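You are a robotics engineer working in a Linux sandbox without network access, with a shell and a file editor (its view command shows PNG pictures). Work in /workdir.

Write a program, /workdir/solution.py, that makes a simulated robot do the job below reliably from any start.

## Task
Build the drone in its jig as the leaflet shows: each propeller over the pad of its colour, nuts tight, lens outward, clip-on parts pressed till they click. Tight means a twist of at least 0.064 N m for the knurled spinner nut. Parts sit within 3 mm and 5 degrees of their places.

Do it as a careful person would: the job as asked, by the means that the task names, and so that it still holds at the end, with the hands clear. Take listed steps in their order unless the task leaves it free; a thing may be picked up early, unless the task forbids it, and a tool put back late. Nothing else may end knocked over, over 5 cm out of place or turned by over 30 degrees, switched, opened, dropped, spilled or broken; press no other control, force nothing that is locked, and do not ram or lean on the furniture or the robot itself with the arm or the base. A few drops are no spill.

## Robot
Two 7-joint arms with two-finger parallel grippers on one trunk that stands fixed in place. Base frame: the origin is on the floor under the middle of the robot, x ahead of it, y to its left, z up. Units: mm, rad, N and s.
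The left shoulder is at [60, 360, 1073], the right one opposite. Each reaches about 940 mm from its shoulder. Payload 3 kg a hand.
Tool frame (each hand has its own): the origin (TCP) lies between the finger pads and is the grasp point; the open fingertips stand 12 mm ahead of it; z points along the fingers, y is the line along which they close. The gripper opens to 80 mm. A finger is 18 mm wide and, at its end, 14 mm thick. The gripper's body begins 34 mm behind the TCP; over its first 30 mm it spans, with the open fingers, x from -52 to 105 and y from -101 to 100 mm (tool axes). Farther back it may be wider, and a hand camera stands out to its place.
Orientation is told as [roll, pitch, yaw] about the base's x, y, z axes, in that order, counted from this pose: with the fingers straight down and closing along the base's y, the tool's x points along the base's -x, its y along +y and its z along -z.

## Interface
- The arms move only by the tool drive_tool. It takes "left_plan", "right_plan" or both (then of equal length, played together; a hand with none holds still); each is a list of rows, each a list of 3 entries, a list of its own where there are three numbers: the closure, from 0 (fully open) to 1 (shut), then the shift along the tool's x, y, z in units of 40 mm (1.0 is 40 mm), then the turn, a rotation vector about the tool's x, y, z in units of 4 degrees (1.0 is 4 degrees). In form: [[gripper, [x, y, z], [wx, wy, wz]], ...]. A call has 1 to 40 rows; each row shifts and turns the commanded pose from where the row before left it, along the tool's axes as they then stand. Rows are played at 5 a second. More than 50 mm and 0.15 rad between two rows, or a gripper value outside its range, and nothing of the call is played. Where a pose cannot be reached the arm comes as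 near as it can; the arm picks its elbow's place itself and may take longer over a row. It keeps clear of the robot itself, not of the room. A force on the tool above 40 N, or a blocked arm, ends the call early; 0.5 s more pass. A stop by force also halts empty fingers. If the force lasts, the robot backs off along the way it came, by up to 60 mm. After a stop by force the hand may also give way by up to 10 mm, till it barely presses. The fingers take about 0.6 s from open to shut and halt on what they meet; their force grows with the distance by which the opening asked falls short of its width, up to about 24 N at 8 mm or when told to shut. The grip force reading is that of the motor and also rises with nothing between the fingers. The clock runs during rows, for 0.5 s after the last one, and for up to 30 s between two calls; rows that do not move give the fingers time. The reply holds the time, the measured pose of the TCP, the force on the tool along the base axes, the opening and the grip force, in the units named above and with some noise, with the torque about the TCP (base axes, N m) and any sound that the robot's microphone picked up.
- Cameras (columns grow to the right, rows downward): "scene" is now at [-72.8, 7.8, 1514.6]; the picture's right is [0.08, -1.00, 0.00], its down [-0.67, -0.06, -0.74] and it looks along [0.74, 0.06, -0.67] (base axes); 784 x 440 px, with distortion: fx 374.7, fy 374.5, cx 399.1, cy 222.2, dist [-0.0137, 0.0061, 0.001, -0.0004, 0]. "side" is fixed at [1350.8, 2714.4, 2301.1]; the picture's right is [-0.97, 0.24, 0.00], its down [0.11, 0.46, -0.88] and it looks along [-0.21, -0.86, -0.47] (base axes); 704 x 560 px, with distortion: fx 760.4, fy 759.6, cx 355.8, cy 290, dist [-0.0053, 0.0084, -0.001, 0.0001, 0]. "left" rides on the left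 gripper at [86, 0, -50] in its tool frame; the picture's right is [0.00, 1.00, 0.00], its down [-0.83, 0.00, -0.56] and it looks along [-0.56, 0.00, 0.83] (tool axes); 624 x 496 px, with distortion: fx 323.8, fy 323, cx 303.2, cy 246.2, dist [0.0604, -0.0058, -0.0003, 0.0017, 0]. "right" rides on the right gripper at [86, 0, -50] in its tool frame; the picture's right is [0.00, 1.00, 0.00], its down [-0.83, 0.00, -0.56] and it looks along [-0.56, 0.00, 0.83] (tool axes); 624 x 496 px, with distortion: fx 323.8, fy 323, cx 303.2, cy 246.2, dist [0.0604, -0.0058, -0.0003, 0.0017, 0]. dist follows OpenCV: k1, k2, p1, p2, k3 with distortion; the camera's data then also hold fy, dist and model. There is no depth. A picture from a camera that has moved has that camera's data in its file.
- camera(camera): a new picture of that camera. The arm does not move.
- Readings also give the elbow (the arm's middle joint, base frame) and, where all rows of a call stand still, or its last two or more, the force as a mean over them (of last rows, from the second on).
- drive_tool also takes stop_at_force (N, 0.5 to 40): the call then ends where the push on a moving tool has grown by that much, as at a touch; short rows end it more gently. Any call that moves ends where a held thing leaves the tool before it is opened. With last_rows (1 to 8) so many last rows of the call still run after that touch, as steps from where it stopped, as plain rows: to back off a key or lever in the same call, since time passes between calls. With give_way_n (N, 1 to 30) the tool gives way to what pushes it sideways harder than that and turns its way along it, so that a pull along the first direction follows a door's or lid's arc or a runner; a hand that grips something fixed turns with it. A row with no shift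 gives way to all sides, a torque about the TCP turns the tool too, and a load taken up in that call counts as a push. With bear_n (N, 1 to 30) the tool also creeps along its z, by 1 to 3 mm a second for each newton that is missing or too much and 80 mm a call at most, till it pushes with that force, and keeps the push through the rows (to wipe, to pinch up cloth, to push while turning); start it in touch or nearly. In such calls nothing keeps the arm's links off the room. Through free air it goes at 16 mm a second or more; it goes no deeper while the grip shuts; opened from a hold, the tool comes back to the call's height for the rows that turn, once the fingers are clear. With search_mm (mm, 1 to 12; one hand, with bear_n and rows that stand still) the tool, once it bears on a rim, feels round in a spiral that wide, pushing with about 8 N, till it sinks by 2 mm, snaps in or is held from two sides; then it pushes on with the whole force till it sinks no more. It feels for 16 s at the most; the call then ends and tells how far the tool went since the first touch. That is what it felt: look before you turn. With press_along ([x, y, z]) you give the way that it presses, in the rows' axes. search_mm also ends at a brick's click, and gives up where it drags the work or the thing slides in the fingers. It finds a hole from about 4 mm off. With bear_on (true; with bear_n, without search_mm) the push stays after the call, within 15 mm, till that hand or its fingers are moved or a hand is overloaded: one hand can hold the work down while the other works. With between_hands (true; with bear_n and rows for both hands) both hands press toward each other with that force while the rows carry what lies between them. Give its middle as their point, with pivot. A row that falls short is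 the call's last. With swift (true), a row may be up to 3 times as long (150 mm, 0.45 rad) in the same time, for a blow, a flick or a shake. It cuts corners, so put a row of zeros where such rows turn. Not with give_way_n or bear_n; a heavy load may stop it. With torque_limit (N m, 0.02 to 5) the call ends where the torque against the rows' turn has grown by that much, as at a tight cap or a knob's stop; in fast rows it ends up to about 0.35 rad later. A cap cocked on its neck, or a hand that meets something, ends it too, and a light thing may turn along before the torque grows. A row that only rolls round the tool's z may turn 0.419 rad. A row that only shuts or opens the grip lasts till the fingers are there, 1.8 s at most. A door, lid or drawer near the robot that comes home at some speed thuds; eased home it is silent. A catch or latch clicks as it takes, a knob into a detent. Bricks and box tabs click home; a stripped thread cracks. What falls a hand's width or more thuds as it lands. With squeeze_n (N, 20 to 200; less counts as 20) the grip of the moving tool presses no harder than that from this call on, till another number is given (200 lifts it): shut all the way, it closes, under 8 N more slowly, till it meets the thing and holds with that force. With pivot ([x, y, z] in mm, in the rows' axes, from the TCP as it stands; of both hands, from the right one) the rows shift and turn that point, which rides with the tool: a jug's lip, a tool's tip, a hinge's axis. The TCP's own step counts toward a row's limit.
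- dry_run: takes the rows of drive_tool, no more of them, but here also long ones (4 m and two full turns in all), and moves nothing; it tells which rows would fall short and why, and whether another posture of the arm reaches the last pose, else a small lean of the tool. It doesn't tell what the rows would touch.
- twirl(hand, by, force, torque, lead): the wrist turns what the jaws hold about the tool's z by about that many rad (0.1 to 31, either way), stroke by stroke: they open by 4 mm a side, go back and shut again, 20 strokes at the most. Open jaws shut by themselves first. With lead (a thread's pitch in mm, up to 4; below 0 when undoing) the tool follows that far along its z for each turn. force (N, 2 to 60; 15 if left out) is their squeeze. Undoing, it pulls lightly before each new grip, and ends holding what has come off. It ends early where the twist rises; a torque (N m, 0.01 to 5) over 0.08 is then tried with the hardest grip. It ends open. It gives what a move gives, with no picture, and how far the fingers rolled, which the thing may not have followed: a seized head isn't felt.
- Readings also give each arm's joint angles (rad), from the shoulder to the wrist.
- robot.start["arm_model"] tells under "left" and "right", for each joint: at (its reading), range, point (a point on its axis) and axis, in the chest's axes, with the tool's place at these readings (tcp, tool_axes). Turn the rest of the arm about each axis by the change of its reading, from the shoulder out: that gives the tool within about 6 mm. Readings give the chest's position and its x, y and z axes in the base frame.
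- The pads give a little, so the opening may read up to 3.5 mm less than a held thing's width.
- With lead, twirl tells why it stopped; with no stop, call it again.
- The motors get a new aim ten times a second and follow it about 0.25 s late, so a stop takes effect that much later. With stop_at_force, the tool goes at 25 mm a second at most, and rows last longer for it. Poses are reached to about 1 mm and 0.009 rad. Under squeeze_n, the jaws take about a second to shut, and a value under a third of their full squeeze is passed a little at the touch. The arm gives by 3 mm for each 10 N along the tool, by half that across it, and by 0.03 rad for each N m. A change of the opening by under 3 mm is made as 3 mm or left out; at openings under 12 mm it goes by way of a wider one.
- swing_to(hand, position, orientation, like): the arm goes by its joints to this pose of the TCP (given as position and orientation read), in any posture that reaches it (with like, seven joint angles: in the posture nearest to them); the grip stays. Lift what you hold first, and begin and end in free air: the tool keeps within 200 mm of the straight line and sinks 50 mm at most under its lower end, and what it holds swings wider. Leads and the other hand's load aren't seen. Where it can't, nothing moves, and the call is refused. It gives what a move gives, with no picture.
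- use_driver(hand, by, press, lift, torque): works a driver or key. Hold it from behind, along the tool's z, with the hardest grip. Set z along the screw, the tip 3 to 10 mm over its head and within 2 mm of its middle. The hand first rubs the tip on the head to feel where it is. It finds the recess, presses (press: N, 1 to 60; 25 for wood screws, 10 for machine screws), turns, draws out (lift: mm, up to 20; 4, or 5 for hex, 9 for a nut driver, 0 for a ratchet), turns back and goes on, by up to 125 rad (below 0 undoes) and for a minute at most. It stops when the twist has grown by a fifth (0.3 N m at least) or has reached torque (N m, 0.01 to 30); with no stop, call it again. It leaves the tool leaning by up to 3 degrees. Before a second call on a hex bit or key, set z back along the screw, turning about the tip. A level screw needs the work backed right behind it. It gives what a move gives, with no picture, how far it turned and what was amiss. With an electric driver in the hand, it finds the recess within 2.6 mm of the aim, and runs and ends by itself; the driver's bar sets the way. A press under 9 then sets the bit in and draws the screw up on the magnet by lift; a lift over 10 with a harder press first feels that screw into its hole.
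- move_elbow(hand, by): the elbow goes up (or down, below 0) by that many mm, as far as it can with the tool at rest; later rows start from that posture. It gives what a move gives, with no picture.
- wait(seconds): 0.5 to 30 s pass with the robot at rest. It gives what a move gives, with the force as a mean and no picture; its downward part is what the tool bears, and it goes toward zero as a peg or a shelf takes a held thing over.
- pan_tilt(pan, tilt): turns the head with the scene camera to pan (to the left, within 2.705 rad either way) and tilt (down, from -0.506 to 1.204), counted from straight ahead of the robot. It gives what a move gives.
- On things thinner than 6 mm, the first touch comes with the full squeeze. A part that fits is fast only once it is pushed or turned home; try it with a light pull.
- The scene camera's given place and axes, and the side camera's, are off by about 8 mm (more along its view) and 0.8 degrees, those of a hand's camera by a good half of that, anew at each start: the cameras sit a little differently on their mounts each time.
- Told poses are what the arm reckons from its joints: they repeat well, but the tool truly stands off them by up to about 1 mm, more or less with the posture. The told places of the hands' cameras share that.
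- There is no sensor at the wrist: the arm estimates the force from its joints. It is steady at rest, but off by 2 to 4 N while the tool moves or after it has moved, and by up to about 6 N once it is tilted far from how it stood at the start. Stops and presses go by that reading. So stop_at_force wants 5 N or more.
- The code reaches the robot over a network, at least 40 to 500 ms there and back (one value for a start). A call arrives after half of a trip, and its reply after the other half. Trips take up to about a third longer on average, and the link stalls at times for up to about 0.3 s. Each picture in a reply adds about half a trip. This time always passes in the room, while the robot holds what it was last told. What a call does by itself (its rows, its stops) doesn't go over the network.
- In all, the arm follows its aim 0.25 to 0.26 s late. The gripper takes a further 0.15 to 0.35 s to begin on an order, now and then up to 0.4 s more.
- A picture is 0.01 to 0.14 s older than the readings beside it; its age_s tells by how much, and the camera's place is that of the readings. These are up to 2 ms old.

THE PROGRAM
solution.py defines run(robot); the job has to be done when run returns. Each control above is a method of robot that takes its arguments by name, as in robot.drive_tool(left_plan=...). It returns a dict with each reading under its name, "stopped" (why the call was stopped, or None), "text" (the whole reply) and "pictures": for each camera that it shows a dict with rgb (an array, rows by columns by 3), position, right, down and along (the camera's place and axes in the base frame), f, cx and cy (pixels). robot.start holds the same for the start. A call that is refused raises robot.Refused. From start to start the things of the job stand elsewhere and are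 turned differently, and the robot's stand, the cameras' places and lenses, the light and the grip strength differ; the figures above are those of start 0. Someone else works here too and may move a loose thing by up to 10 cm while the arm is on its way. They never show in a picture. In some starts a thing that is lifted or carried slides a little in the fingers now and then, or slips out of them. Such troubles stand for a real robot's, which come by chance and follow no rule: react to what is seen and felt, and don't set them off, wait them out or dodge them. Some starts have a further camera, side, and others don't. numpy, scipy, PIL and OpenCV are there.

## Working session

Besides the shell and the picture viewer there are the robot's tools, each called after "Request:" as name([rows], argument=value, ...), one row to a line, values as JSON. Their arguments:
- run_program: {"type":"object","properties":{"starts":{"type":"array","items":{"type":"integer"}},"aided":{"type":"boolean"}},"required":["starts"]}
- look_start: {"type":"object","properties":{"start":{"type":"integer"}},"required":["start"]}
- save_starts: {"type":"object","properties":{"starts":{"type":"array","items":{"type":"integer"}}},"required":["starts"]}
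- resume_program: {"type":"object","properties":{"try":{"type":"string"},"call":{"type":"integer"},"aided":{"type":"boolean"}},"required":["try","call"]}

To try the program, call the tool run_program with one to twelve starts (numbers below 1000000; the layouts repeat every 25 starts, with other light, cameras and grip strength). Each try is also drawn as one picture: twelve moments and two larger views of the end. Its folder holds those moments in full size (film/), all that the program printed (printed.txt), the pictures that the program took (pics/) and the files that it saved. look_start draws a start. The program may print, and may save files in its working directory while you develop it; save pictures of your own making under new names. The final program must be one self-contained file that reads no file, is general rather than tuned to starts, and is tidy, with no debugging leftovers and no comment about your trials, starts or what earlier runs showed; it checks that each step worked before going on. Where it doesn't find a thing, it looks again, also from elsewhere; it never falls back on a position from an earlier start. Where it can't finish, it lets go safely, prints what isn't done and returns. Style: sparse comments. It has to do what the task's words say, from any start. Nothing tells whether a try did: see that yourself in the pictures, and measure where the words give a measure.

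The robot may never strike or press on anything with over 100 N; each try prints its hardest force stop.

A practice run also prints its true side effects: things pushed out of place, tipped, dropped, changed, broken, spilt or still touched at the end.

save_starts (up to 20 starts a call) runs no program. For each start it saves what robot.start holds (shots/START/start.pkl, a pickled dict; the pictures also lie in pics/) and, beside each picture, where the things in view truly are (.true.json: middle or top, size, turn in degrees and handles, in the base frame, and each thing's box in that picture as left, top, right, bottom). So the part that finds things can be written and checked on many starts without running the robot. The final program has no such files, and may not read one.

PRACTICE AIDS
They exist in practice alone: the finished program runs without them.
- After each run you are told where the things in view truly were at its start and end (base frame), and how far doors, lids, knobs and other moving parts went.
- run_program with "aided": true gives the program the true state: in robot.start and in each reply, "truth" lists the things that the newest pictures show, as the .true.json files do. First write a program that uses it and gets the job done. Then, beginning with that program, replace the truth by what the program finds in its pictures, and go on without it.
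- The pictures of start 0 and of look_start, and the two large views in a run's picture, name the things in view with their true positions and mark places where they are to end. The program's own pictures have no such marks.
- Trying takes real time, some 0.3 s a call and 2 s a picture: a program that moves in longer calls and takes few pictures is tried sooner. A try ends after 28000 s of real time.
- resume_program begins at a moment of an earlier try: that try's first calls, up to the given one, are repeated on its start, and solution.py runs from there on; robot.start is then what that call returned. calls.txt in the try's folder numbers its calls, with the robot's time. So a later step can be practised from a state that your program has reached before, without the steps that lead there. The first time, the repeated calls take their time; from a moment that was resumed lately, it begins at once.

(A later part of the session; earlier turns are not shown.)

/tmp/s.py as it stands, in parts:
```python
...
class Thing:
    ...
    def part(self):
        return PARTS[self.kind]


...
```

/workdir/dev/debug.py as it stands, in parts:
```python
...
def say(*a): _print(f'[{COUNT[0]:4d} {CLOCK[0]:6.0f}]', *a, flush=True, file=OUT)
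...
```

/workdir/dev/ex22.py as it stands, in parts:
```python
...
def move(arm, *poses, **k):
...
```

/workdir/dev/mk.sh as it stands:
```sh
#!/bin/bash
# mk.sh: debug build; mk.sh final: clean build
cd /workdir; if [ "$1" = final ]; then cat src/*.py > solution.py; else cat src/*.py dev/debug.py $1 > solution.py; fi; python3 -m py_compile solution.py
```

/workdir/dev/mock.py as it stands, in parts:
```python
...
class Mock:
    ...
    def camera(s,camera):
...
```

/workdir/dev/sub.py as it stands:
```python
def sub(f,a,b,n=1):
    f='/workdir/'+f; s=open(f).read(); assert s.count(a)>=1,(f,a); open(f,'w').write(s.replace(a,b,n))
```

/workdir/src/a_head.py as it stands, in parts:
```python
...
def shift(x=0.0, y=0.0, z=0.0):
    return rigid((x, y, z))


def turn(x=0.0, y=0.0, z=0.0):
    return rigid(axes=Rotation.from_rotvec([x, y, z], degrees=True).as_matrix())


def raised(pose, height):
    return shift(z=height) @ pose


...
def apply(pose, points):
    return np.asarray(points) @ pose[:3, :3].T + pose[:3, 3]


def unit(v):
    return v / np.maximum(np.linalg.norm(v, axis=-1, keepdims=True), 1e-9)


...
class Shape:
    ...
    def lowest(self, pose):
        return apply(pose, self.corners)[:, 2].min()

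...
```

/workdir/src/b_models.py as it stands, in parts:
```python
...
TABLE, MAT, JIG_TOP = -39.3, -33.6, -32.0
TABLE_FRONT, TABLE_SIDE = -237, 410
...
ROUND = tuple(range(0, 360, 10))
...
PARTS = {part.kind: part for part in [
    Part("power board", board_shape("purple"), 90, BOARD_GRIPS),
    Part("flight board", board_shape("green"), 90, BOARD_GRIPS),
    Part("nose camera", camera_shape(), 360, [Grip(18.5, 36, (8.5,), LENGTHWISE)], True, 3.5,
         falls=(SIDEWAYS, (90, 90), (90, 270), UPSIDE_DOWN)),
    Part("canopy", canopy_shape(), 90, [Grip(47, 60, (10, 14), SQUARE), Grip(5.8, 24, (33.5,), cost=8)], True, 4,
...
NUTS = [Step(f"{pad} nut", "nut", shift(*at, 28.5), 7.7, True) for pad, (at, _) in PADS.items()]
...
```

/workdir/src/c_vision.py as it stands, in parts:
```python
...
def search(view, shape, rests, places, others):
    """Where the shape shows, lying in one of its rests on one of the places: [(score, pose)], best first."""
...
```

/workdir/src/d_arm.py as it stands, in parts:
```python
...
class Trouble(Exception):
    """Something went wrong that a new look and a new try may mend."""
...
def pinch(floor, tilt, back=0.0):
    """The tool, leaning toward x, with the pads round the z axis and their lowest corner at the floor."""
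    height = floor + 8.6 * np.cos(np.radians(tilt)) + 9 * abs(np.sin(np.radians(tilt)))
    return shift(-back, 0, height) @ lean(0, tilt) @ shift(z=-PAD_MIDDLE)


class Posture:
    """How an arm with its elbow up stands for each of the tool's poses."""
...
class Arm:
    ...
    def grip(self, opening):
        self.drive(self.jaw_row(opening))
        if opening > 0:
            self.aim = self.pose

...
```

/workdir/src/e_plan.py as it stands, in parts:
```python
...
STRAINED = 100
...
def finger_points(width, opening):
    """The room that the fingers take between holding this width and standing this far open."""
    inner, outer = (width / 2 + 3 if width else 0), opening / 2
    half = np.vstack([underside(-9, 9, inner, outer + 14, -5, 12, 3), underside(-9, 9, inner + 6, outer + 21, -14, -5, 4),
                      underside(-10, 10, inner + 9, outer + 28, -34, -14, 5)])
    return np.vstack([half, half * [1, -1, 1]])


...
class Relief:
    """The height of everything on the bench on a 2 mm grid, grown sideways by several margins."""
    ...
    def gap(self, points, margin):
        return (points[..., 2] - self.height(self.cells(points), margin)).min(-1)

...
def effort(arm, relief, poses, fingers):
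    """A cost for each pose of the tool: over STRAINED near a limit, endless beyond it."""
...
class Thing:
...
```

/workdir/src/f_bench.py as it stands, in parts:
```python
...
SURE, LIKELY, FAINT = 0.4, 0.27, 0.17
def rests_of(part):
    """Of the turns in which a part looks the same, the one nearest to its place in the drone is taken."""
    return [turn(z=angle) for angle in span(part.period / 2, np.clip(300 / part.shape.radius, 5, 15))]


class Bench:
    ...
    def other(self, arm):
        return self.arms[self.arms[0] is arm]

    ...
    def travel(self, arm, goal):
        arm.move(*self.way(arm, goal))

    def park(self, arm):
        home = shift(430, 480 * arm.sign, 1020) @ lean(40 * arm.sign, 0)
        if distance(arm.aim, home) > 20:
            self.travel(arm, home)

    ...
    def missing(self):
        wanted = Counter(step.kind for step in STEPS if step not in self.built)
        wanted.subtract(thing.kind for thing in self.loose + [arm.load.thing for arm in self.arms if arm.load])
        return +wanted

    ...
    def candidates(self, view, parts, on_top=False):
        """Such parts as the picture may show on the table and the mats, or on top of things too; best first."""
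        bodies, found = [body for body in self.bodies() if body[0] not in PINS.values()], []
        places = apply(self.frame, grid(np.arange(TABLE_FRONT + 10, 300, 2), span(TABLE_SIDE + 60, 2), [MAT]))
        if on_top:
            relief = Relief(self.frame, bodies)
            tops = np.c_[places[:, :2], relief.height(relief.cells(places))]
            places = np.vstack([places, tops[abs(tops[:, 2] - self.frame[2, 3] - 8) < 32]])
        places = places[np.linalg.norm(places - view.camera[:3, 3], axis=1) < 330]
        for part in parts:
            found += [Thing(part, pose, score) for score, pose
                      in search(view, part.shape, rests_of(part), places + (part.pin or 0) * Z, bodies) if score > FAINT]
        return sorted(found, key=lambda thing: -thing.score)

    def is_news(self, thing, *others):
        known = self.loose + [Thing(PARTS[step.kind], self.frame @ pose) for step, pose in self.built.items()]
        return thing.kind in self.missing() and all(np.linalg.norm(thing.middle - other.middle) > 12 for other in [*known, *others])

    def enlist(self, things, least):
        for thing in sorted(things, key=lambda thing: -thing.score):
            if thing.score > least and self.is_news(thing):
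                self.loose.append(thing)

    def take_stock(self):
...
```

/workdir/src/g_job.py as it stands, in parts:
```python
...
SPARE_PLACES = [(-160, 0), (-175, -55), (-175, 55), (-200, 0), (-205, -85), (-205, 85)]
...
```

```bash
cd /workdir && cat src/g_job.py
```

```text
# ---------------------------------------------------------------- the job

SPARE_PLACES = [(-160, 0), (-175, -55), (-175, 55), (-200, 0), (-205, -85), (-205, 85)]
ATTEMPTS, MOST_PUSH, MOST_TURNS = 6, 32, 13
EASY, DETOUR, COST = 23, 10, attrgetter("cost")


class Job(Bench):
    def seat_targets(self, step):
        """The poses that the part may take on its seat, and a cost for each: blades are best set crosswise,
        but not where they would overhang parts that are still to be fetched."""
        angles = np.array(ROUND if step.spins else [0])
        targets, costs = np.array([self.frame @ step.seat @ turn(z=angle) for angle in angles]), np.zeros(len(angles))
        if "propeller" in step.kind:
            askew, tips = abs(wrap(angles, 180)), placed(targets, np.array([(0, 60, 0), (0, -60, 0)]))
            costs += 0.02 * askew + 2 * (askew > 0)
            for thing in self.loose:
                costs += 0.15 * np.maximum(105 - np.linalg.norm(tips[..., :2] - thing.pose[:2, 3], axis=2).min(1), 0)
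        return targets, costs - costs.min()

    def spare_targets(self, thing):
        """Poses on the bare table in front of the jig, and a cost for each. A fallen part is tipped back by a quarter
        turn, or so far that it drops the rest of the way; failing that it is laid down with its top toward the robot."""
        shape, ways = thing.part.shape, [(turn(z=angle), 0) for angle in ROUND[::2]]
        if thing.part.rest is not None:
            length, _, height = np.ptp(shape.corners, axis=0)
            askews = [askew for askew in (0, 10, 20, 26) if askew < 0.72 * np.degrees(np.arctan2(height, length))]
            ways = ([(way @ turn(y=askew - 90) @ shift(*-shape.middle), 0.3 * askew) for way, _ in ways for askew in askews]
                    + [(way, 60 + 0.4 * (180 - abs(yaw_of(way)))) for way, _ in ways])
        relief, targets, costs = self.relief(thing), [], []
        for place, (way, cost) in itertools.product(SPARE_PLACES, ways):
            pose = shift(*place, TABLE - shape.lowest(way)) @ way
            points = apply(pose, shape.points[::4])
            if points[:, 0].min() > TABLE_FRONT + 10 and relief.gap(apply(self.frame, points), 20) > -1:
                targets.append(self.frame @ pose)
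                costs.append(cost + 0.05 * np.linalg.norm(np.subtract(place, SPARE_PLACES[0])))
        if not targets:
            raise Trouble("there is no room on the table")
        return np.array(targets), np.array(costs)

    def plan_aside(self, thing, *without):
        return plan_carry(self.arms, thing, thing.part.grips + thing.part.rough_grips(), self.relief(thing, *without),
                          *self.spare_targets(thing), not thing.part.period)

    def plan_way(self, step, things, *without):
        """The cost of getting one of the things to the step's seat, the first carry, and whether that ends there:
        where no hand suits both ends, the part goes by way of the table."""
        def to_seat(thing, *gone):
            return plan_carry(self.arms, thing, thing.part.grips, self.relief(thing, *gone), *self.seat_targets(step), step.spins)

        upright = things[0].part.rest is None
        direct = min((to_seat(thing, *without) for thing in things), key=COST) if upright else Carry(np.inf)
        if direct.cost > EASY:
            aside = min((self.plan_aside(thing, *without) for thing in things), key=COST)
            if aside.arm:
                onward = to_seat(Thing(aside.thing.part, aside.target), aside.thing, *without) if upright else Carry(0)
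                if max(aside.cost, onward.cost) + DETOUR < direct.cost:
                    return max(aside.cost, onward.cost) + DETOUR, aside, False
        return direct.cost, direct, True

    def plan_fetch(self, step, things):
        """The first carry and whether it ends on the seat; it may be that of a neighbour that is in the way."""
        cost, carry, direct = self.plan_way(step, things)
        for other in self.loose:
            if cost > EASY and other not in things and distance(other.pose, (carry.thing or things[0]).pose) < 130:
                aside = self.plan_aside(other)
                detour = max(aside.cost, self.plan_way(step, things, other)[0]) + DETOUR
                if detour < cost - 30 * things[0].stray:
                    cost, carry, direct = detour, aside, False
        return carry, direct

    def fetch(self, step):
        """Takes the step's part, a stray one first, and returns the arm that holds it."""
        for _ in range(8):
            self.survey(step.kind)
            things = [thing for thing in self.loose if thing.kind == step.kind]
            groups = [[thing] for thing in things if thing.stray] + [[thing for thing in things if not thing.stray]]
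            plans = (self.plan_fetch(step, group) for group in groups if group)
            carry, direct = next((plan for plan in plans if plan[0].arm), (None, False))
            if not carry:
                break
            self.take(carry)
            if direct:
                return carry.arm
            self.set_aside(carry.arm)
        raise Trouble(f"the {step.kind} is out of reach" if things else f"no {step.kind} is to be seen")

    def take(self, carry):
        arm, thing, planned = carry.arm, carry.thing, carry.thing.pose
        clear = thing.part.shape.highest(planned) + 27 - (planned @ carry.grasp)[2, 3]
        self.park(self.other(arm))
        arm.grip(carry.grip.opening)
        self.travel(arm, raised(thing.pose @ carry.grasp, clear))
        for _ in range(3):
            view, before = arm.look(), thing.pose
            for other in list(self.loose):
                if other is thing or self.in_plain_sight(view, other):
                    self.follow(view, other)
            if thing not in self.loose or distance(thing.pose, planned) > 12:
                raise Trouble(f"the {thing.kind} is not where it was")
            arm.move(raised(thing.pose @ carry.grasp, clear))
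            if distance(thing.pose, before) < 3:
                break
        arm.push(thing.pose @ carry.grasp, 8, stop_at_force=14)
        if distance(arm.pose, thing.pose @ carry.grasp) > 6:
            self.forget(thing)
            raise Trouble(f"the fingers met something at the {thing.kind}")
        if arm.lag > 2:
            arm.relax()
        arm.grip(0)
        if not -4 < arm.width - carry.grip.width < (2.5 if carry.grip.tilts is TILTS else 6):
            self.forget(thing)
            raise Trouble(f"the fingers shut to {arm.width:.0f} mm on the {thing.kind}")
        self.loose.remove(thing)
        arm.load = carry
        arm.move(raised(arm.aim, 22), step=12)

    def lower(self, arm, goal):
        """Straight down to the goal in short steps; tells whether nothing held the tool up."""
        drop = arm.aim[2, 3] - goal[2, 3]
        for height in np.linspace(drop, 0, int(drop / 8) + 2)[1:]:
            if not arm.push(raised(goal, height), 4) or arm.lag > 3.5:
                arm.relax()
                return False
        return True

    def let_go(self, arm):
        load, arm.load = arm.load, None
        arm.grip(load.grip.opening)
        arm.move(raised(arm.aim, load.thing.part.shape.highest(arm.aim @ inv(load.hold)) + 27 - arm.aim[2, 3]), step=15)

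    def set_aside(self, arm):
        load = arm.load
        targets, costs = self.spare_targets(load.thing)
        fingers = finger_points(load.grip.width, load.grip.opening)
        target = targets[(np.minimum(effort(arm, self.relief(), targets @ load.hold, fingers), 1e3) + costs).argmin()]
        self.travel(arm, raised(target @ load.hold, 16))
        self.follow_load(arm.look(), load)
        arm.move(raised(target @ load.hold, 7), step=10)
        self.lower(arm, raised(target @ load.hold, -1))
        arm.relax()
        self.let_go(arm)
        if load.thing.part.rest is None:
            self.loose.append(Thing(load.thing.part, target, load.thing.score))
            self.follow(arm.look(), self.loose[-1])
        else:
            self.clues.append(apply(target, load.thing.part.shape.middle))

    def sight_load(self, arm):
        """Looks at the held part and the frame together and returns the part's pose in the frame's axes."""
        view = arm.look()
        if not arm.holds:
            raise Trouble(f"the {arm.load.thing.kind} has slipped out")
        pose = self.follow_load(view, arm.load)
        self.follow_frame(view, (arm.load.thing.part.shape, pose))
        return inv(self.frame) @ pose

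    def line_up(self, arm, step):
        """Brings the held part over its seat and returns the pose that it is to take there."""
        load, fingers = arm.load, finger_points(arm.load.grip.width, arm.load.grip.opening)
        for _ in range(4):
            targets, costs = self.seat_targets(step)
            costs = costs + effort(arm, self.relief(), targets @ load.hold, fingers)
            costs += 0.05 * abs(wrap([yaw_of(target) - yaw_of(load.target) for target in targets]))
            if np.isinf(costs.min()):
                raise Trouble(f"the {step.kind} sits badly in the fingers")
            load.target = targets[costs.argmin()]
            seat = inv(self.frame) @ load.target
            self.travel(arm, raised(load.target @ load.hold, step.entry + 12))
            pose = self.sight_load(arm)
            if np.linalg.norm((pose - seat)[:2, 3]) < 3 and np.linalg.norm(turn_between(pose, seat)) < 4:
                break
        return seat

    def fit(self, step):
        """Carries the part to its seat, lowers it on its guides and clicks it home if it clips on."""
        arm, part = self.fetch(step), PARTS[step.kind]
        for miss in [(0, 0), (0, 0), (1.5, 0), (-1.5, 0), (0, 1.5), (0, -1.5)]:
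            seat = self.line_up(arm, step)
            goal, clicks = shift(*miss) @ self.frame @ seat @ arm.load.hold, arm.clicks
            arm.move(raised(goal, step.entry + 4), step=10)
            self.lower(arm, raised(goal, max(part.proud - 4, 0.3)))
            if arm.clicks > clicks or (arm.pose - goal)[2, 3] < part.proud or (self.sight_load(arm) - seat)[2, 3] < part.proud:
                break
            arm.move(raised(goal, step.entry + 12), step=12)
        else:
            raise Trouble(f"the {step.name} does not go on")
        if part.clicks:
            self.press(arm, step, clicks)
        self.built[step] = seat
        self.let_go(arm)
        self.gauge(arm.look(), step)

    def press(self, arm, step, clicks):
        """Pushes down harder and harder till there are more clicks than this, giving way to the side."""
        helper = self.other(arm) if step.kind == "antenna" else None
        if helper:
            self.hold_down(helper)
        start, idle = arm.pose[2, 3], arm.read("ft_force")
        for _ in range(20):
            force = arm.read("ft_force") - idle
            if arm.clicks > clicks or force[2] > MOST_PUSH or start - arm.pose[2, 3] > PARTS[step.kind].proud + 2.5:
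                break
            if not arm.push(shift(*0.15 * force[:2], -2) @ arm.aim):
                break
        if arm.clicks > clicks:
            self.clicked.add(step)
        arm.relax()
        if helper:
            helper.relax()
            helper.grip(helper.width + 13)
            helper.move(raised(helper.aim, 26), step=15)
            self.park(helper)

    def hold_down(self, arm):
        """This arm grips a near nut, so that the frame can't tip under the other's push on its tail."""
        grip, ways = PARTS["nut"].grips[0], []
        for step in NUTS[2:]:
            poses = np.array([self.frame @ step.seat @ turn(z=azimuth) @ pinch(grip.floors[0] + 1, tilt)
                              for azimuth in ROUND[::2] for tilt in span(30, 10)])
            costs = effort(arm, self.relief(step), poses, finger_points(grip.width, grip.opening))
            free = costs < STRAINED
            ways += zip(costs[free] - 0.3 * separation(arm, poses[free], self.other(arm)), poses[free])
        arm.grip(grip.opening)
        for _, pose in sorted(ways, key=lambda way: way[0])[:20]:
            if arm.can_follow([*self.way(arm, raised(pose, 26)), pose]):
                break
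        else:
            raise Trouble("there is no room to hold the frame down")
        self.travel(arm, raised(pose, 26))
        arm.move(pose, step=10)
        arm.grip(0)
        arm.push(raised(arm.aim, -2))

    def press_home(self, step):
        """Shut fingertips finish what the grip could not."""
        top = self.frame @ self.built[step] @ shift(z=PARTS[step.kind].shape.highest(np.eye(4)))
        poses = np.array([top @ lean(azimuth, tilt) @ shift(8 * (tilt > 0), 0, -FINGERTIP)
                          for azimuth in ROUND for tilt in TILTS])
        costs = np.array([effort(arm, self.relief(step), poses, finger_points(0, 0)) for arm in self.arms])
        side, best = np.unravel_index((costs + 0.6 * np.tile(TILTS, len(ROUND))).argmin(), costs.shape)
        if costs[side, best] > STRAINED:
            raise Trouble(f"there is no room to press on the {step.name}")
        arm = self.arms[side]
        self.park(self.other(arm))
        arm.grip(0)
        self.travel(arm, raised(poses[best], 12))
        arm.push(poses[best])
        self.press(arm, step, arm.clicks)
        arm.move(raised(arm.aim, 20), step=15)
        arm.grip(50)
        if self.gauge(arm.look(), step) > 0.9 and step not in self.clicked:
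            raise Trouble(f"the {step.name} does not go home")

    def align(self, step):
        """Turns a propeller's blades crosswise, as the leaflet draws them."""
        for _ in range(4):
            askew = wrap(yaw_of(self.built[step]), 180)
            if abs(askew) < 3.2:
                return
            for angle in (-askew, 180 * np.sign(askew) - askew):
                arm, poses = plan_sweep(self.arms, self.relief(step), self.frame @ self.built[step], angle)
                if arm:
                    break
            else:
                return
            self.park(self.other(arm))
            arm.grip(0)
            self.travel(arm, raised(poses[0], 24))
            arm.move(poses[0], step=10)
            arm.drive(arm.rows(poses[1:-2], 6) + arm.rows(poses[-2:], 1.5), stop_at_force=12)
            arm.move(poses[-3], raised(poses[-3], 40), step=15)
            arm.grip(60)
            self.gauge(arm.look(), step)

    def tighten(self, step):
        """Turns the nut stroke by stroke till the pictures show that a whole further turn sinks it no more."""
        self.install(step)
        self.align(PROPELLERS[NUTS.index(step)])
        grip = PARTS["nut"].grips[0]
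        arm, tilt, azimuths = plan_strokes(self.arms, self.relief(step), self.frame @ step.seat, grip)
        stroke = azimuths[0] - azimuths[-1]

        def at(azimuth, rise):
            return self.frame @ step.seat @ turn(z=azimuth) @ pinch(grip.floors[0] + max(rise, 0), tilt)

        self.park(self.other(arm))
        arm.grip(grip.opening)
        self.travel(arm, raised(at(azimuths[0], PARTS["nut"].proud), 24))
        rise = self.gauge(arm.look(), step)
        arm.move(at(azimuths[0], rise), step=8)
        rise, turned = self.gauge(arm.look(), step), 0
        needed = 360 * (rise / NUT_LEAD + 1)
        while True:
            before = rise
            for _ in range(int(np.ceil(400 / stroke))):
                press = 0.7 * (turned < 360)
                heights = rise - press - NUT_LEAD * (azimuths[0] - azimuths) / 360
                rows = arm.rows([at(azimuths[0], rise)]) + arm.jaw_row(0)
                rows += arm.rows([*map(at, azimuths[1:], heights[1:]), at(azimuths[-1], heights[-1])])
                rise, turned = rise - NUT_LEAD * stroke / 360, turned + stroke
                rows += arm.jaw_row(grip.opening) + arm.rows([at(azimuth, rise) for azimuth in azimuths[-2::-1]])
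                if not arm.drive(rows):
                    raise Trouble(f"turning the {step.name} was stopped: {arm.reply['stopped']}")
                arm.aim = arm.pose
            rise = self.gauge(arm.look(), step)
            if turned > needed and rise < 1.2 and before - rise < 0.35:
                break
            if turned > 360 * MOST_TURNS:
                raise Trouble(f"the {step.name} does not go down")
        arm.move(raised(arm.aim, 30), step=15)

    def install(self, step):
        if step not in self.built:
            self.fit(step)
        if PARTS[step.kind].clicks and step not in self.clicked:
            self.press_home(step)
        elif step.kind != "nut" and (self.built[step] - step.seat)[2, 3] > 2.5:
            self.press_home(step)

    def recover(self):
        """Frees both hands; a part that is still held is set down on the table."""
        for arm in self.arms:
            arm.aim = arm.pose
            if arm.load and not arm.holds:
                self.clues += [arm.pose[:3, 3], arm.load.thing.pose[:3, 3]]
                arm.load = None
            if not arm.load and arm.closure == 1:
                arm.grip(arm.width + 12)
            if arm.pose[2, 3] < self.frame[2, 3] + 100:
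                arm.move(raised(arm.aim, 45), step=15)
        for arm in self.arms:
            if arm.load:
                self.park(self.other(arm))
                self.set_aside(arm)

    def persist(self, action, *arguments):
        for attempt in range(ATTEMPTS):
            try:
                if attempt and self.frame is not None:
                    self.recover()
                return action(*arguments)
            except Exception as trouble:
                print(f"{trouble}.")
        raise Trouble("no try helped")


def run(robot):
    job = Job(robot)
    to_do = [(job.install, step) for step in STEPS]
    after_nuts = STEPS.index(NUTS[-1]) + 1
    to_do[after_nuts:after_nuts] = [(job.tighten, step) for step in NUTS]
    try:
        job.persist(job.get_bearings)
        job.persist(job.take_stock)
        while to_do:
            job.persist(*to_do[0])
            to_do.pop(0)
        print("The drone is built.")
    except Trouble:
        print("Not done:", ", ".join(f"{action.__name__} {step.name}" for action, step in to_do))
    with contextlib.suppress(Trouble):
        if job.frame is not None:
            job.persist(job.recover)
            for arm in job.arms:
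                job.persist(job.park, arm)
```

```bash
cd /workdir && cat dev/debug.py dev/ex22.py && cat dev/mock.py && cat dev/rl.py && ls runs 2>/dev/null | tail -5; ls
```

```text
# ================================================================ development only
import sys, pickle, time, base64, zlib, traceback, os
np.set_printoptions(precision=2, suppress=True, linewidth=200)
LOG = dict(looks=[], states=[]); COUNT = [0]; JOB = [None]; CLOCK = [0]
RESUME = None
STOP_AFTER = None
_print = print
OUT = sys.stdout if 'M0' in globals() else open('log.txt', 'w')
def say(*a): _print(f'[{COUNT[0]:4d} {CLOCK[0]:6.0f}]', *a, flush=True, file=OUT)
def print(*a):
    say('PRINT', *a)
    if OUT is not sys.stdout: _print(f'[{COUNT[0]}]', *a)
def six(a, b): return np.r_[(inv(a) @ b)[:3, 3], turn_between(a, b)]
def wsix(a, b): return np.r_[(b - a)[:3, 3], a[:3, :3] @ turn_between(a, b)]
def code(part): return part.kind if part.rest is None else (part.kind, FALLEN[part.kind].index(part))
def decode(c): return PARTS[c] if isinstance(c, str) else FALLEN[c[0]][c[1]]
def state(job):
    def carry(c): return c and dict(kind=code(c.thing.part), pose=c.thing.pose, grip=vars(c.grip), grasp=c.grasp, gripped=c.gripped, hold=c.hold, target=c.target)
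    return dict(frame=job.frame, leaflet=job.leaflet, loose=[(code(t.part), t.pose, t.score, t.stray) for t in job.loose], pins=[(7.8 * (s is not PINS[0]), p) for s, p in job.pins],
                built={s.name: p for s, p in job.built.items()}, clicked=[s.name for s in job.clicked],
                arms=[dict(mount=a.mount, closure=a.closure, aim=a.aim, load=carry(a.load)) for a in job.arms])
def restore(job, s):
    named = {st.name: st for st in STEPS}
    job.frame, job.leaflet, job.pins = s['frame'], s['leaflet'], [(PINS[p[0]], p[1]) if isinstance(p, tuple) else (PINS[0], p) for p in s['pins']]
    job.loose = [Thing(decode(t[0]), *t[1:]) for t in s['loose']]; job.built = {named[k]: p for k, p in s['built'].items()}; job.clicked = {named[k] for k in s['clicked']}
    for a, d in zip(job.arms, s['arms']):
        a.mount, a.closure, a.aim = d['mount'], d['closure'], d['aim']
        c = d['load']
        if c: t = Thing(decode(c['kind']), c['pose']); a.load = Carry(0, a, t, Grip(**c['grip']), c['grasp'], c.get('gripped', c['hold']), c['hold'], c['target'])
class Proxy:
    def __init__(s, robot): s.r = robot; s.start = robot.start; s.Refused = robot.Refused
    def __getattr__(s, name):
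        def call(**k):
            COUNT[0] += 1
            r = getattr(s.r, name)(**k); CLOCK[0] = r.get('clock', CLOCK[0])
            if r.get('stopped') or r.get('heard'): say('    !', name, r.get('stopped'), r.get('heard'))
            if name == 'camera':
                p = r['pictures'][k['camera']]; LOG['last'] = {a: b for a, b in p.items() if a != 'rgb'}
            elif name != 'dry_run': LOG['call'] = COUNT[0]
            return r
        return call
def wrap_method(cls, name, after=None, before=None):
    f = getattr(cls, name)
    def g(self, *a, **k):
        pre = before(self, *a, **k) if before else None
        r = f(self, *a, **k)
        if after: after(self, pre, r, *a, **k)
        return r
    g.__name__ = name; setattr(cls, name, g)
LAST = {}
_refine, _locate = refine, locate
def refine(*a, **k):
    r = _refine(*a, **k); LAST['refine'] = r; LAST['shares'] = LAST.get('shares', [])[-1:] + [round(r[1], 2)]; return r
def locate(*a, **k):
    r = _locate(*a, **k); LAST['locate'] = r; return r
def posture(arm, T):
    p = Posture(arm.sign, T[None]); return f"az{np.degrees(np.arctan2(T[1, 0], T[0, 0])):.0f} t{180 - tilt_of(T):.0f} W{p.stretch[0]:.0f} b{p.bend[0]:.0f} r{p.roll[0]:.0f} s{p.twist[0]:.0f}"
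def on_look(arm, pre, v):
    LOG['looks'].append(dict(call=COUNT[0], side=arm.side, tool=v.tool, width=arm.width, pic=LOG['last'], state=state(JOB[0]), why=traceback.extract_stack()[-3].name))
wrap_method(Arm, 'look', on_look)
wrap_method(Job, 'follow', lambda j, pre, r, v, t: (distance(v.tool, pre) < 75 or t not in j.loose or distance(pre, t.pose) > 3) and say('  follow', t.kind, pre[:3, 3], wsix(pre, LAST['locate'][0]), round(LAST['locate'][1], 2), '' if t in j.loose else 'GONE'), lambda j, v, t: t.pose)
wrap_method(Job, 'follow_frame', lambda j, pre, r, *a: say('  frame', j.frame[:3, 3], round(yaw_of(j.frame), 2), LAST['shares'][-2:]))
wrap_method(Job, 'follow_load', lambda j, pre, r, *a: say('  load', wsix(a[0].tool @ inv(a[1].gripped), r), LAST['shares']))
wrap_method(Job, 'sight_load', lambda j, pre, r, a: say('  sight', wsix(inv(j.frame) @ a.load.target, r), 'F', a.read('ft_force'), 'w', a.width))
wrap_method(Job, 'gauge', lambda j, pre, r, v, s: say('  gauge', s.name, wsix(s.seat, j.built[s]), round(LAST['locate'][1], 2)))
wrap_method(Job, 'lower', lambda j, pre, r, a, g: say('  lower', r, 'off', (a.pose - g)[:3, 3], 'F', a.read('ft_force')))
wrap_method(Job, 'take', lambda j, pre, r, c: say('  took w', c.arm.width, 'grip', c.arm.read('grasp_force')), lambda j, c: say(' take', code(c.thing.part), c.arm.side, f'cost {c.cost:.1f} w{c.grip.width}', c.thing.pose[:3, 3], posture(c.arm, c.thing.pose @ c.grasp), '->', posture(c.arm, c.target @ c.hold)))
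wrap_method(Job, 'take_stock', lambda j, pre, r: say('  stock', [(t.kind, round(float(t.score), 2)) for t in j.loose], 'missing', dict(j.missing())))
wrap_method(Job, 'candidates', lambda j, pre, r, v, parts, *a: any(p.rest is not None for p in parts) and say('  cands', [(code(t.part), round(float(t.score), 2), *t.middle[:2].round().tolist()) for t in r[:5]]))
wrap_method(Job, "second_look", lambda j, pre, r, v, rivals: say("  second", code(r.part), round(float(r.score), 2), (inv(j.frame) @ r.pose)[:3, 3], "yaw", round(yaw_of(r.pose)), "tilt", round(tilt_of(r.pose), 1)))
wrap_method(Job, 'set_aside', lambda j, pre, r, a: say('  set aside', posture(a, a.aim)))
wrap_method(Job, 'hold_down', lambda j, pre, r, a: say('  hold_down', a.side, posture(a, a.pose), 'sep', separation(a, a.pose[None], j.other(a)), 'w', a.width, 'lag', round(a.lag, 1), a.read('ft_force')))
wrap_method(Job, 'press_home', None, lambda j, s: say(' PRESS_HOME', s.name))
_sweep = plan_sweep
def plan_sweep(arms, relief, p, angle):
    r = _sweep(arms, relief, p, angle); say('  sweep', round(angle, 1), r[0] and (r[0].side, r[1][0][:3, 3], posture(r[0], r[1][0]), r[1][-1][:3, 3])); return r
wrap_method(Job, 'recover', None, lambda j: say(' RECOVER', [(a.side, a.pose[:3, 3], a.width, a.read('joint angles')) for a in j.arms]))
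wrap_method(Job, 'get_bearings', lambda j, pre, r: say(' bearings', j.frame[:3, 3], [six(TOLD_CAMERA, a.mount) for a in j.arms], j.leaflet[:3, 3]))
PRESS = []
wrap_method(Arm, 'push', lambda a, pre, r, *b, **k: PRESS.append(f"{a.pose[2, 3]:.1f}/{a.read('ft_force')[2]:.0f}"))
wrap_method(Job, 'press', lambda j, pre, r, a, s, c: say('  press', s in j.clicked, ' '.join(PRESS)), lambda j, *a: PRESS.clear())
_strokes = plan_strokes
def plan_strokes(*a):
    r = _strokes(*a); say('  strokes', r[0].side, r[1], wrap(r[2][0]), r[2][0] - r[2][-1], len(r[2]) - 1); return r
SKIP = [None]
_persist = Job.persist
def persist(j, action, *a):
    if a and isinstance(a[0], Step):
        name = f'{action.__name__} {a[0].name}'
        if SKIP[0] and name != SKIP[0]: return
        SKIP[0] = None
        if name == STOP_AFTER: raise SystemExit
        say('==', name, f'real {time.time() - LOG["t0"]:.0f} cpu {time.process_time():.0f}')
        LOG['states'].append(dict(call=LOG.get('call'), step=name, state=state(j)))
        pickle.dump(LOG, open('log.pkl', 'wb'))
    def traced(*a):
        try: return action(*a)
        except Exception as e:
            if not isinstance(e, Trouble): say('CRASH', traceback.format_exc()[-900:])
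            raise
    return _persist(j, traced, *a)
Job.persist = persist
wrap_method(Job, '__init__', lambda j, *a: JOB.__setitem__(0, j))
_run = run
def run(robot):
    LOG['t0'] = time.time()
    if RESUME:
        s = pickle.loads(zlib.decompress(base64.b64decode(RESUME)))
        Job.get_bearings = lambda j: restore(j, s['state'])
        Job.take_stock = lambda j: None
        SKIP[0] = s['step']; COUNT[0] = s['call']
    try: _run(Proxy(robot))
    except SystemExit: pass
    except Exception: print(traceback.format_exc()[-1500:])
    finally:
        say('end', f'real {time.time() - LOG["t0"]:.0f} cpu {time.process_time():.0f}'); pickle.dump(LOG, open('log.pkl', 'wb'))

# practice drops: the fingers open in mid-carry
import random
DROP = dict(armed=False)
_move = Arm.move
def move(arm, *poses, **k):
    if DROP['armed'] and arm.load and len(poses) > 4:
        DROP['armed'] = False
        rows = arm.rows(poses); n = RNG.randint(1, max(min(11, len(rows) - 5), 1))
        opened = 1 - (arm.width + 8) / 80
        arm.drive(rows[:n] + [[opened, *r[1:]] for r in rows[n:n + 3]])
        arm.aim = arm.pose; arm.grip(0)
        say('  DROPPED', code(arm.load.thing.part), 'row', n, 'of', len(rows), (inv(JOB[0].frame) @ arm.pose)[:3, 3])
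        raise Trouble('practice drop')
    return _move(arm, *poses, **k)
Arm.move = move
RNG = random.Random()
def _run(robot):
    RNG.seed(int(sum(robot.start['left_position']) * 10) + int(robot.start['pictures']['left']['rgb'].sum()))
    job = Job(robot)
    job.persist(job.get_bearings); job.persist(job.take_stock)
    for step in TODO:
        DROP['armed'] = RNG.random() < CHANCE[step.kind.split()[-1]]
        try: job.persist(job.install, step)
        except Trouble:
            say('FAILED', step.name)
            with contextlib.suppress(Trouble): job.recover()
        except Exception:
            say('CRASH', traceback.format_exc()[-1200:])
            with contextlib.suppress(Trouble): job.recover()
    for arm in job.arms: job.park(arm)
ATTEMPTS = 4
CHANCE = dict(board=1, camera=1, canopy=1, battery=1, motor=1, propeller=1, nut=1, antenna=1, puck=1)
TODO = [STEPS[2], STEPS[4], MOTORS[2], MOTORS[3], PROPELLERS[2], NUTS[2], STEPS[-2]]
"""Kinematic stand-in for logic tests: python3 dev/mock.py LAYOUT"""
import sys, os
exec(open('/workdir/dev/lib.py').read())
exec(compile(open('/workdir/dev/debug.py').read(),'debug','exec'))
RGB=dict(tip=(150,150,150),orange=(235,130,35),teal=(40,150,165),yellow=(230,205,40),red=(150,25,25),blue=(30,60,150),purple=(90,55,140),green=(30,110,55),white=(235,235,235),black=(35,35,38),steel=(125,122,120),brass=(190,160,80),grey=(90,90,95),hole=(8,8,8),grommet=(200,200,130),pad=(50,50,50),mat=(175,175,180))
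INTR=dict(f=323.8,fy=323,cx=303.2,cy=246.2,dist=[0.0604,-0.0058,-0.0003,0.0017,0])
class Refused(Exception): pass
class Mock:
    Refused=Refused
    def __init__(s,n):
        s.F=shift(769.8,62.3,782); s.L=pickle.load(open('/workdir/dev/lay.pkl','rb'))[n][1]; s.things=[dict(kind=k,pose=P,seat=None,click=False) for k,P in layout(n)]
        st=pickle.load(open(f'/workdir/shots/{n}/start.pkl','rb'))
        s.aim={h:shift(*st[h+'_position'])@DOWN for h in M0}; s.pose=dict(s.aim); s.w={h:80. for h in M0}; s.held={h:None for h in M0}; s.t=0; s.f={h:0 for h in M0}; s.hook=None
        v=View(dict(INTR,rgb=np.zeros((496,624,3)) ),np.eye(4),80,np.eye(4)); s.rays=v.rays(grid(np.arange(496.),np.arange(624.))[:,::-1].copy())
        s.mats=[(Shape([box('mat',330,230,TABLE,MAT,(-20,y))]),s.F) for y in (260,-260)]
        s.start=s.reply()
    def reply(s,**k):
        r=dict(stopped=None,text='',clock=s.t,pictures={}); r.update(k)
        for h in M0:
            r[h+'_position']=s.pose[h][:3,3]+np.random.randn(3)*.1; r[h+'_orientation']=Rotation.from_matrix((s.pose[h]@inv(DOWN))[:3,:3]).as_euler('xyz')
            r[h+'_grip_width']=s.w[h]; r[h+'_ft_force']=[0,0,s.f[h]]; r[h+'_grasp_force']=0; r[h+'_joint angles']=[0]*7
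        return r
    def floor(s,t,P):
        for st in STEPS:
            if st.kind==t['kind'] and np.linalg.norm((s.F@st.seat-P)[:2,3])<2 and tilt_of(P)<10: 
                return (s.F@st.seat)[2,3]+(t.get('rise',4.3) if st.kind=='nut' else 1.3*(PARTS[st.kind].clicks and not t['click'])),st
        return (748.4 if abs(P[1,3]-62)>145 else 742.7)+P[2,3]-PARTS[t['kind']].shape.lowest(P),None
    def drive_tool(s,left_plan=None,right_plan=None,**k):
        h='left' if left_plan else 'right'; rows=left_plan or right_plan; assert len(rows)<=40; heard=None; s.t+=.7
        for g,d,w in rows:
            assert np.linalg.norm(d)*40<=50 and np.radians(4*np.linalg.norm(w))<=(.419 if abs(w[0])+abs(w[1])<1e-6 else .15),(d,w)
            s.t+=.2; s.aim[h]=s.aim[h]@rigid(np.array(d)*40,turn(*np.array(w)*4)[:3,:3]); P=s.aim[h].copy(); want=80*(1-g); t=s.held[h]; s.f[h]=0
            p=Posture(1 if h=='left' else -1,P[None])
            if p.spare[0]<-8: print('MOCK posture',h,P[:3,3],p.stretch,p.bend,p.roll)
            if t and want>s.w[h]:
                s.held[h]=None; z,st=s.floor(t,t['pose']); t['seat']=st; Q=t['pose']; R=[np.eye(4)]+[p.rest for p in FALLEN[t['kind']]]
                if not st and Q[2,3]-z>25 and np.random.rand()<.8: Q=Q@rigid(axes=R[np.random.randint(len(R))][:3,:3]); Q=nudge_about(Q,[0,0,0,0,0,np.random.rand()*360])
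                up=Q[2,:3].copy(); per=PARTS[t['kind']].period or 5; ups=np.array([r[2,:3]@turn(z=a)[:3,:3] for r in R for a in np.arange(0,360,per)]); want_up=Q[:3,:3]@ups[(ups@up).argmax()]
                Q=rigid(Q[:3,3],Rotation.align_vectors([Z],[want_up])[0].as_matrix()@Q[:3,:3]); z,_=s.floor(t,Q)
                t['pose']=rigid([*(s.F@st.seat if st else Q)[:2,3],z],Q[:3,:3]); t=None; s.aim[h]=P=s.pose[h]
            if t:
                Q=P@t['rel']; z,st=s.floor(t,Q)
                if st and st.kind=='nut' and t['seat']:
                    t['rise']=max(t.get('rise',4.3)+wrap(yaw_of(Q)-yaw_of(t['pose']))*.8/360,0)
                if Q[2,3]<z:
                    s.f[h]=1.5*(z-Q[2,3]); P=raised(P,z-Q[2,3])
                    if st and PARTS[st.kind].clicks and not t['click'] and s.f[h]>18: t['click']=True; heard='snap'
                t['pose']=P@t['rel']
            elif want<s.w[h]:
                s.t+=.5; s.w[h]=want
                for t in s.things:
                    c=apply(inv(t['pose'])@P,PAD_MIDDLE*Z); part=PARTS[t['kind']]
                    q=apply(inv(P)@t['pose'],part.shape.points); q=q[(abs(q[:,0])<8.7)&(q[:,2]>-5.2)&(q[:,2]<12)&(abs(q[:,1])<34)]
                    if want==0 and len(q) and q[:,1].min()<0<q[:,1].max() and (not t['seat'] or t['kind']=='nut'):
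                        s.w[h]=(14 if 'prop' in t['kind'] else np.ptp(q[:,1]))-.5; s.held[h]=t; t['rel']=inv(P)@t['pose']
            else: s.t+=.4*(want>s.w[h]); s.w[h]=want
            s.pose[h]=P
            for t in s.things:
                if s.w[h]==0 and t['seat'] and 'prop' in t['kind']:
                    for _ in range(20):
                        q=apply(inv(t['pose'])@P,grid([-8.65,0,8.65],[-14,-7,0,7,14],np.arange(-6,12.1,1))); q=q[(abs(q[:,2]-5)<1)&(abs(q[:,1])<63)&(abs(q[:,0])<7.4)]
                        if len(q): t['pose']=t['pose']@turn(z=.5*np.sign(q[0,0]*q[0,1]))
            if s.hook and s.hook(s,h): return s.reply(stopped='the held thing left')
        return s.reply(**({'heard':heard} if heard else {}))
    def dry_run(s,**k): return dict(text='every row is in reach')
    def camera(s,camera):
        C=s.pose[camera]@M0[camera]; eye=C[:3,3]; rays=s.rays@C[:3,:3].T
        depth=np.where(rays[:,2]<-.01,(742.7-eye[2])/np.minimum(rays[:,2],-.01),1e4); col=np.tile([95.,150,125],(len(rays),1))
        for sh,P in s.mats+[(FRAME,s.F),(JIG,s.F),(LEAFLET,s.L),(finger_shape(s.w[camera]),s.pose[camera])]+[(PARTS[t['kind']].shape,t['pose']) for t in s.things]:
            to=apply(P,sh.middle)-eye; near=np.flatnonzero(to@to-(rays@to)**2<sh.radius**2)
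            if not len(near): continue
            d,c=sh.cast(apply(inv(P),eye),rays[near]@P[:3,:3]); hit=d<depth[near]; depth[near[hit]]=d[hit]
            for name in np.unique(c[hit]): col[near[hit&(c==name)]]=RGB[name]
        pts=(rays*depth[:,None]).reshape(496,624,3); n=unit(np.cross(*np.gradient(pts,axis=(0,1))))
        im=col.reshape(496,624,3)*(.72+.28*abs(n@unit(np.array([.3,.4,1]))))[...,None]
        im=np.clip(cv2.GaussianBlur(im,(0,0),.7)+np.random.randn(496,624,3)*1.5,0,255).astype(np.uint8); cv2.imwrite('/workdir/v/mock.png',im[:,:,::-1])
        return dict(pictures={camera:dict(INTR,rgb=im)},clock=s.t)
if __name__=='__main__':
    os.chdir('/tmp'); m=Mock(int(sys.argv[1]))
    if len(sys.argv)>2: exec(open(sys.argv[2]).read())
    m.start['pictures']=m.camera('left')['pictures']; run(m)
    for t in m.things: _print(t['kind'],round(tilt_of(t['pose'])),t['seat'] and t['seat'].name,t['click'],t.get('rise'))
exec(open('/workdir/dev/lib.py').read())
import os
class FakeArm: pass
def runlog(run):
    L=pickle.load(open(f'/workdir/runs/{run}/log.pkl','rb'))
    fs=sorted((f for f in os.listdir(f'/workdir/runs/{run}/pics') if f.endswith('.png') and not f.startswith('000_')),key=lambda f:int(f.split('_')[0]))
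    # keep camera-call pictures only
    L['files']=fs
    return L
def view_of(run,look,L=None):
    for f in look.get('files',[]): pass
    rgb=cv2.imread(f"/workdir/runs/{run}/pics/{look['file']}")[:,:,::-1]
    a=look['state']['arms'][look['side']=='right']
    return View(dict(look['pic'],rgb=rgb),look['tool'],look['width'],a['mount'])
def looks(run):
    L=runlog(run); fs=L['files']
    pos={}
    for f in fs:
        j=json.load(open(f'/workdir/runs/{run}/pics/{f[:-4]}.json')); pos[f]=np.array(j['position'])
    k=0
    for l in L['looks']:
        while not (l['side'] in fs[k] and np.abs(pos[fs[k]]-np.array(l['pic']['position'])).max()<.11): k+=1
        l['file']=fs[k]; k+=1
    return L['looks']
class R0:
    start={f'{s}_{k}':v for s in('left','right') for k,v in dict(position=[0,0,0],orientation=[0,0,0],grip_width=80).items()}
def decode(c): return PARTS[c] if isinstance(c, str) else FALLEN[c[0]][c[1]]
def job_of(s):
    job=Job(R0); named={st.name:st for st in STEPS}
    job.frame,job.leaflet,job.pins=s['frame'],s['leaflet'],[(PINS[p[0]], p[1]) if isinstance(p, tuple) else (PINS[0], p) for p in s['pins']]
    job.loose=[Thing(decode(t[0]),*t[1:]) for t in s['loose']]; job.built={named[k]:p for k,p in s['built'].items()}; job.clicked={named[k] for k in s['clicked']}
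    for a,d in zip(job.arms,s['arms']):
        a.mount,a.closure,a.aim=d['mount'],d['closure'],d['aim']; c=d['load']
        if c: t=Thing(decode(c['kind']),c['pose']); a.load=Carry(0,a,t,Grip(**c['grip']) if isinstance(c['grip'],dict) else t.part.grips[c['grip']],c['grasp'], c.get('gripped', c['hold']), c['hold'],c['target'])
    return job
019_start9
020_start10
020_start11
020_start12
020_start13
__pycache__
dev
old
pics
runs
shots
solution.py
src
start0
v
```

```bash
cd /workdir && cat dev/sub.py && python3 - <<'E'
import sys; sys.path.insert(0,'dev')
from sub import sub
sub('src/g_job.py','''SPARE_PLACES = [(-160, 0), (-175, -55), (-175, 55), (-200, 0), (-205, -85), (-205, 85)]
''','''SPARE_PLACES = [(-160, 0), (-175, -55), (-175, 55), (-200, 0), (-205, -85), (-205, 85), (-135, 0), (-205, -40), (-205, 40),
                (-170, -100), (-170, 100), (-145, -45), (-145, 45)]
''')
sub('src/g_job.py','''        for place, (way, cost) in itertools.product(SPARE_PLACES, ways):
            pose = shift(*place, TABLE - shape.lowest(way)) @ way
            points = apply(pose, shape.points[::4])
            if points[:, 0].min() > TABLE_FRONT + 10 and relief.gap(apply(self.frame, points), 20) > -1:
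                targets.append(self.frame @ pose)
                costs.append(cost + 0.05 * np.linalg.norm(np.subtract(place, SPARE_PLACES[0])))
        if not targets:
            raise Trouble("there is no room on the table")
        return np.array(targets), np.array(costs)
''','''        for margin, place in itertools.product((20, 8), SPARE_PLACES):
            for way, cost in ways if len(targets) < 4 * len(ways) else []:
                pose = shift(*place, TABLE - shape.lowest(way)) @ way
                points = apply(pose, shape.points[::4])
                if points[:, 0].min() > TABLE_FRONT + 10 and relief.gap(apply(self.frame, points), margin) > -1:
                    targets.append(self.frame @ pose)
                    costs.append(cost + 20 - margin + 0.05 * np.linalg.norm(np.subtract(place, SPARE_PLACES[0])))
        if not targets:
            raise Trouble("there is no room on the table")
        return np.array(targets), np.array(costs)
''')
sub('src/f_bench.py','''        if on_top:
            relief = Relief(self.frame, bodies)
''','''        if on_top:
            relief = self.relief(*self.loose)
''')
sub('src/f_bench.py','''        for part in parts:
            found += [Thing(part, pose, score) for score, pose
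                      in search(view, part.shape, rests_of(part), places + (part.pin or 0) * Z, bodies) if score > FAINT]
        return sorted(found, key=lambda thing: -thing.score)

    def is_news(self, thing, *others):
        known = self.loose + [Thing(PARTS[step.kind], self.frame @ pose) for step, pose in self.built.items()]
        return thing.kind in self.missing() and all(np.linalg.norm(thing.middle - other.middle) > 12 for other in [*known, *others])
''','''        for part in parts:
            found += [Thing(part, pose, score) for score, pose
                      in search(view, part.shape, rests_of(part), places + (part.pin or 0) * Z, bodies) if score > FAINT]
        eye, known = view.camera[:3, 3], self.known()
        found = [thing for thing in found if not any(
            other.kind == thing.kind and np.linalg.norm(np.cross(other.middle - eye, unit(thing.middle - eye))) < 7 for other in known)]
        return sorted(found, key=lambda thing: -thing.score)

    def known(self):
        return self.loose + [Thing(PARTS[step.kind], self.frame @ pose) for step, pose in self.built.items()]

    def is_news(self, thing, *others):
        return thing.kind in self.missing() and all(np.linalg.norm(thing.middle - other.middle) > 12 for other in [*self.known(), *others])
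''')
E
dev/mk.sh && (OMP_NUM_THREADS=1 timeout 550 python3 dev/mock.py 13 dev/ex22.py > /tmp/m13.txt 2>&1; grep -E "PRINT|CRASH|FAILED|second|Trace" /tmp/m13.txt | cut -c1-150 | head -50; tail -20 /tmp/m13.txt | cut -c1-100)
```

```text
def sub(f,a,b,n=1):
    f='/workdir/'+f; s=open(f).read(); assert s.count(a)>=1,(f,a); open(f,'w').write(s.replace(a,b,n))
Traceback (most recent call last):
Traceback (most recent call last):
  File "/workdir/dev/mock.py", line 80, in <module>
    if len(sys.argv)>2: exec(open(sys.argv[2]).read())
                             ~~~~^^^^^^^^^^^^^
FileNotFoundError: [Errno 2] No such file or directory: 'dev/ex22.py'
```

```bash
cd /workdir && (OMP_NUM_THREADS=1 nohup timeout 1500 python3 dev/mock.py 13 /workdir/dev/ex22.py > /tmp/m13.txt 2>&1 &) ; ls dev
```

```text
P_frame.pkl
P_frame2.pkl
P_frame3.pkl
P_frame4.pkl
P_frame5.pkl
base.py
cal0.pkl
col.py
col2.py
debug.py
dims.py
dims2.py
ex1.py
ex10.py
ex11.py
ex12.py
ex13.py
ex2.py
ex20.py
ex21.py
ex22.py
ex3.py
ex4.py
ex5.py
ex6.py
ex7.py
ex8.py
ex9.py
fit_fing.py
fit_frame.py
fit_nut.py
fit_parts.py
geo.py
h1.py
h2.py
h3.py
h4.py
h5.py
h6.py
h7.py
h8.py
lay.pkl
lib.py
mk.sh
mock.py
mont.py
p1.py
p2.py
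p3.py
rl.py
show.py
sub.py
t1.py
t10.py
t11.py
t12.py
t13.py
t14.py
t15.py
t16.py
t17.py
t18.py
t19.py
t2.py
t3.py
t4.py
t5.py
t6.py
t7.py
t8.py
t9.py
v1.py
v2.py
v3.py
v4.py
v5.py
xlib.py
```

```bash
cd /workdir && cat > dev/ex23.py <<'E'

# coned strokes on the near left nut in some starts, then a twirl on it
_plan_strokes = plan_strokes
FORCE = [False]
def plan_strokes(arms, relief, seat, grip):
    r = _plan_strokes(arms, relief, seat, grip)
    if FORCE[0] and np.linalg.norm(seat[:2, 3] - (JOB[0].frame @ NUTS[3].seat)[:2, 3]) < 5:
        az = np.linspace(20, -60, 11); tilt = 28
        c = effort(arms[0], relief, np.array([seat @ turn(z=a) @ pinch(grip.floors[0], tilt) for a in az]), finger_points(grip.width, grip.opening))
        say('  forced', c)
        if c.max() < STRAINED: return arms[0], tilt, az
    return r
_run0 = _run
def _run(robot):
    FORCE[0] = int(robot.start['pictures']['left']['rgb'].sum()) % 2 == 0
    _run0(robot)
    job = JOB[0]; step = NUTS[3]; arm = job.arms[0]; grip = PARTS['nut'].grips[0]
    if FORCE[0] and step in job.built:
        poses = np.array([job.frame @ step.seat @ turn(z=a) @ pinch(grip.floors[0], 0) for a in ROUND])
        c = effort(arm, job.relief(step), poses, finger_points(grip.width, grip.opening)) + .1 * abs(Posture(1, poses).roll + 50)
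        arm.grip(grip.opening); job.travel(arm, raised(poses[c.argmin()], 26)); arm.move(poses[c.argmin()], step=8)
        r = robot.twirl(hand='left', by=1.5, force=20, torque=0.07, lead=0.8); arm.reply = r; arm.aim = arm.pose
        say('TWIRL', r['stopped'], r['text'][:400])
        arm.grip(30); arm.move(raised(arm.aim, 40)); job.park(arm)
E
dev/mk.sh dev/ex23.py
```

```text
(no output)
```

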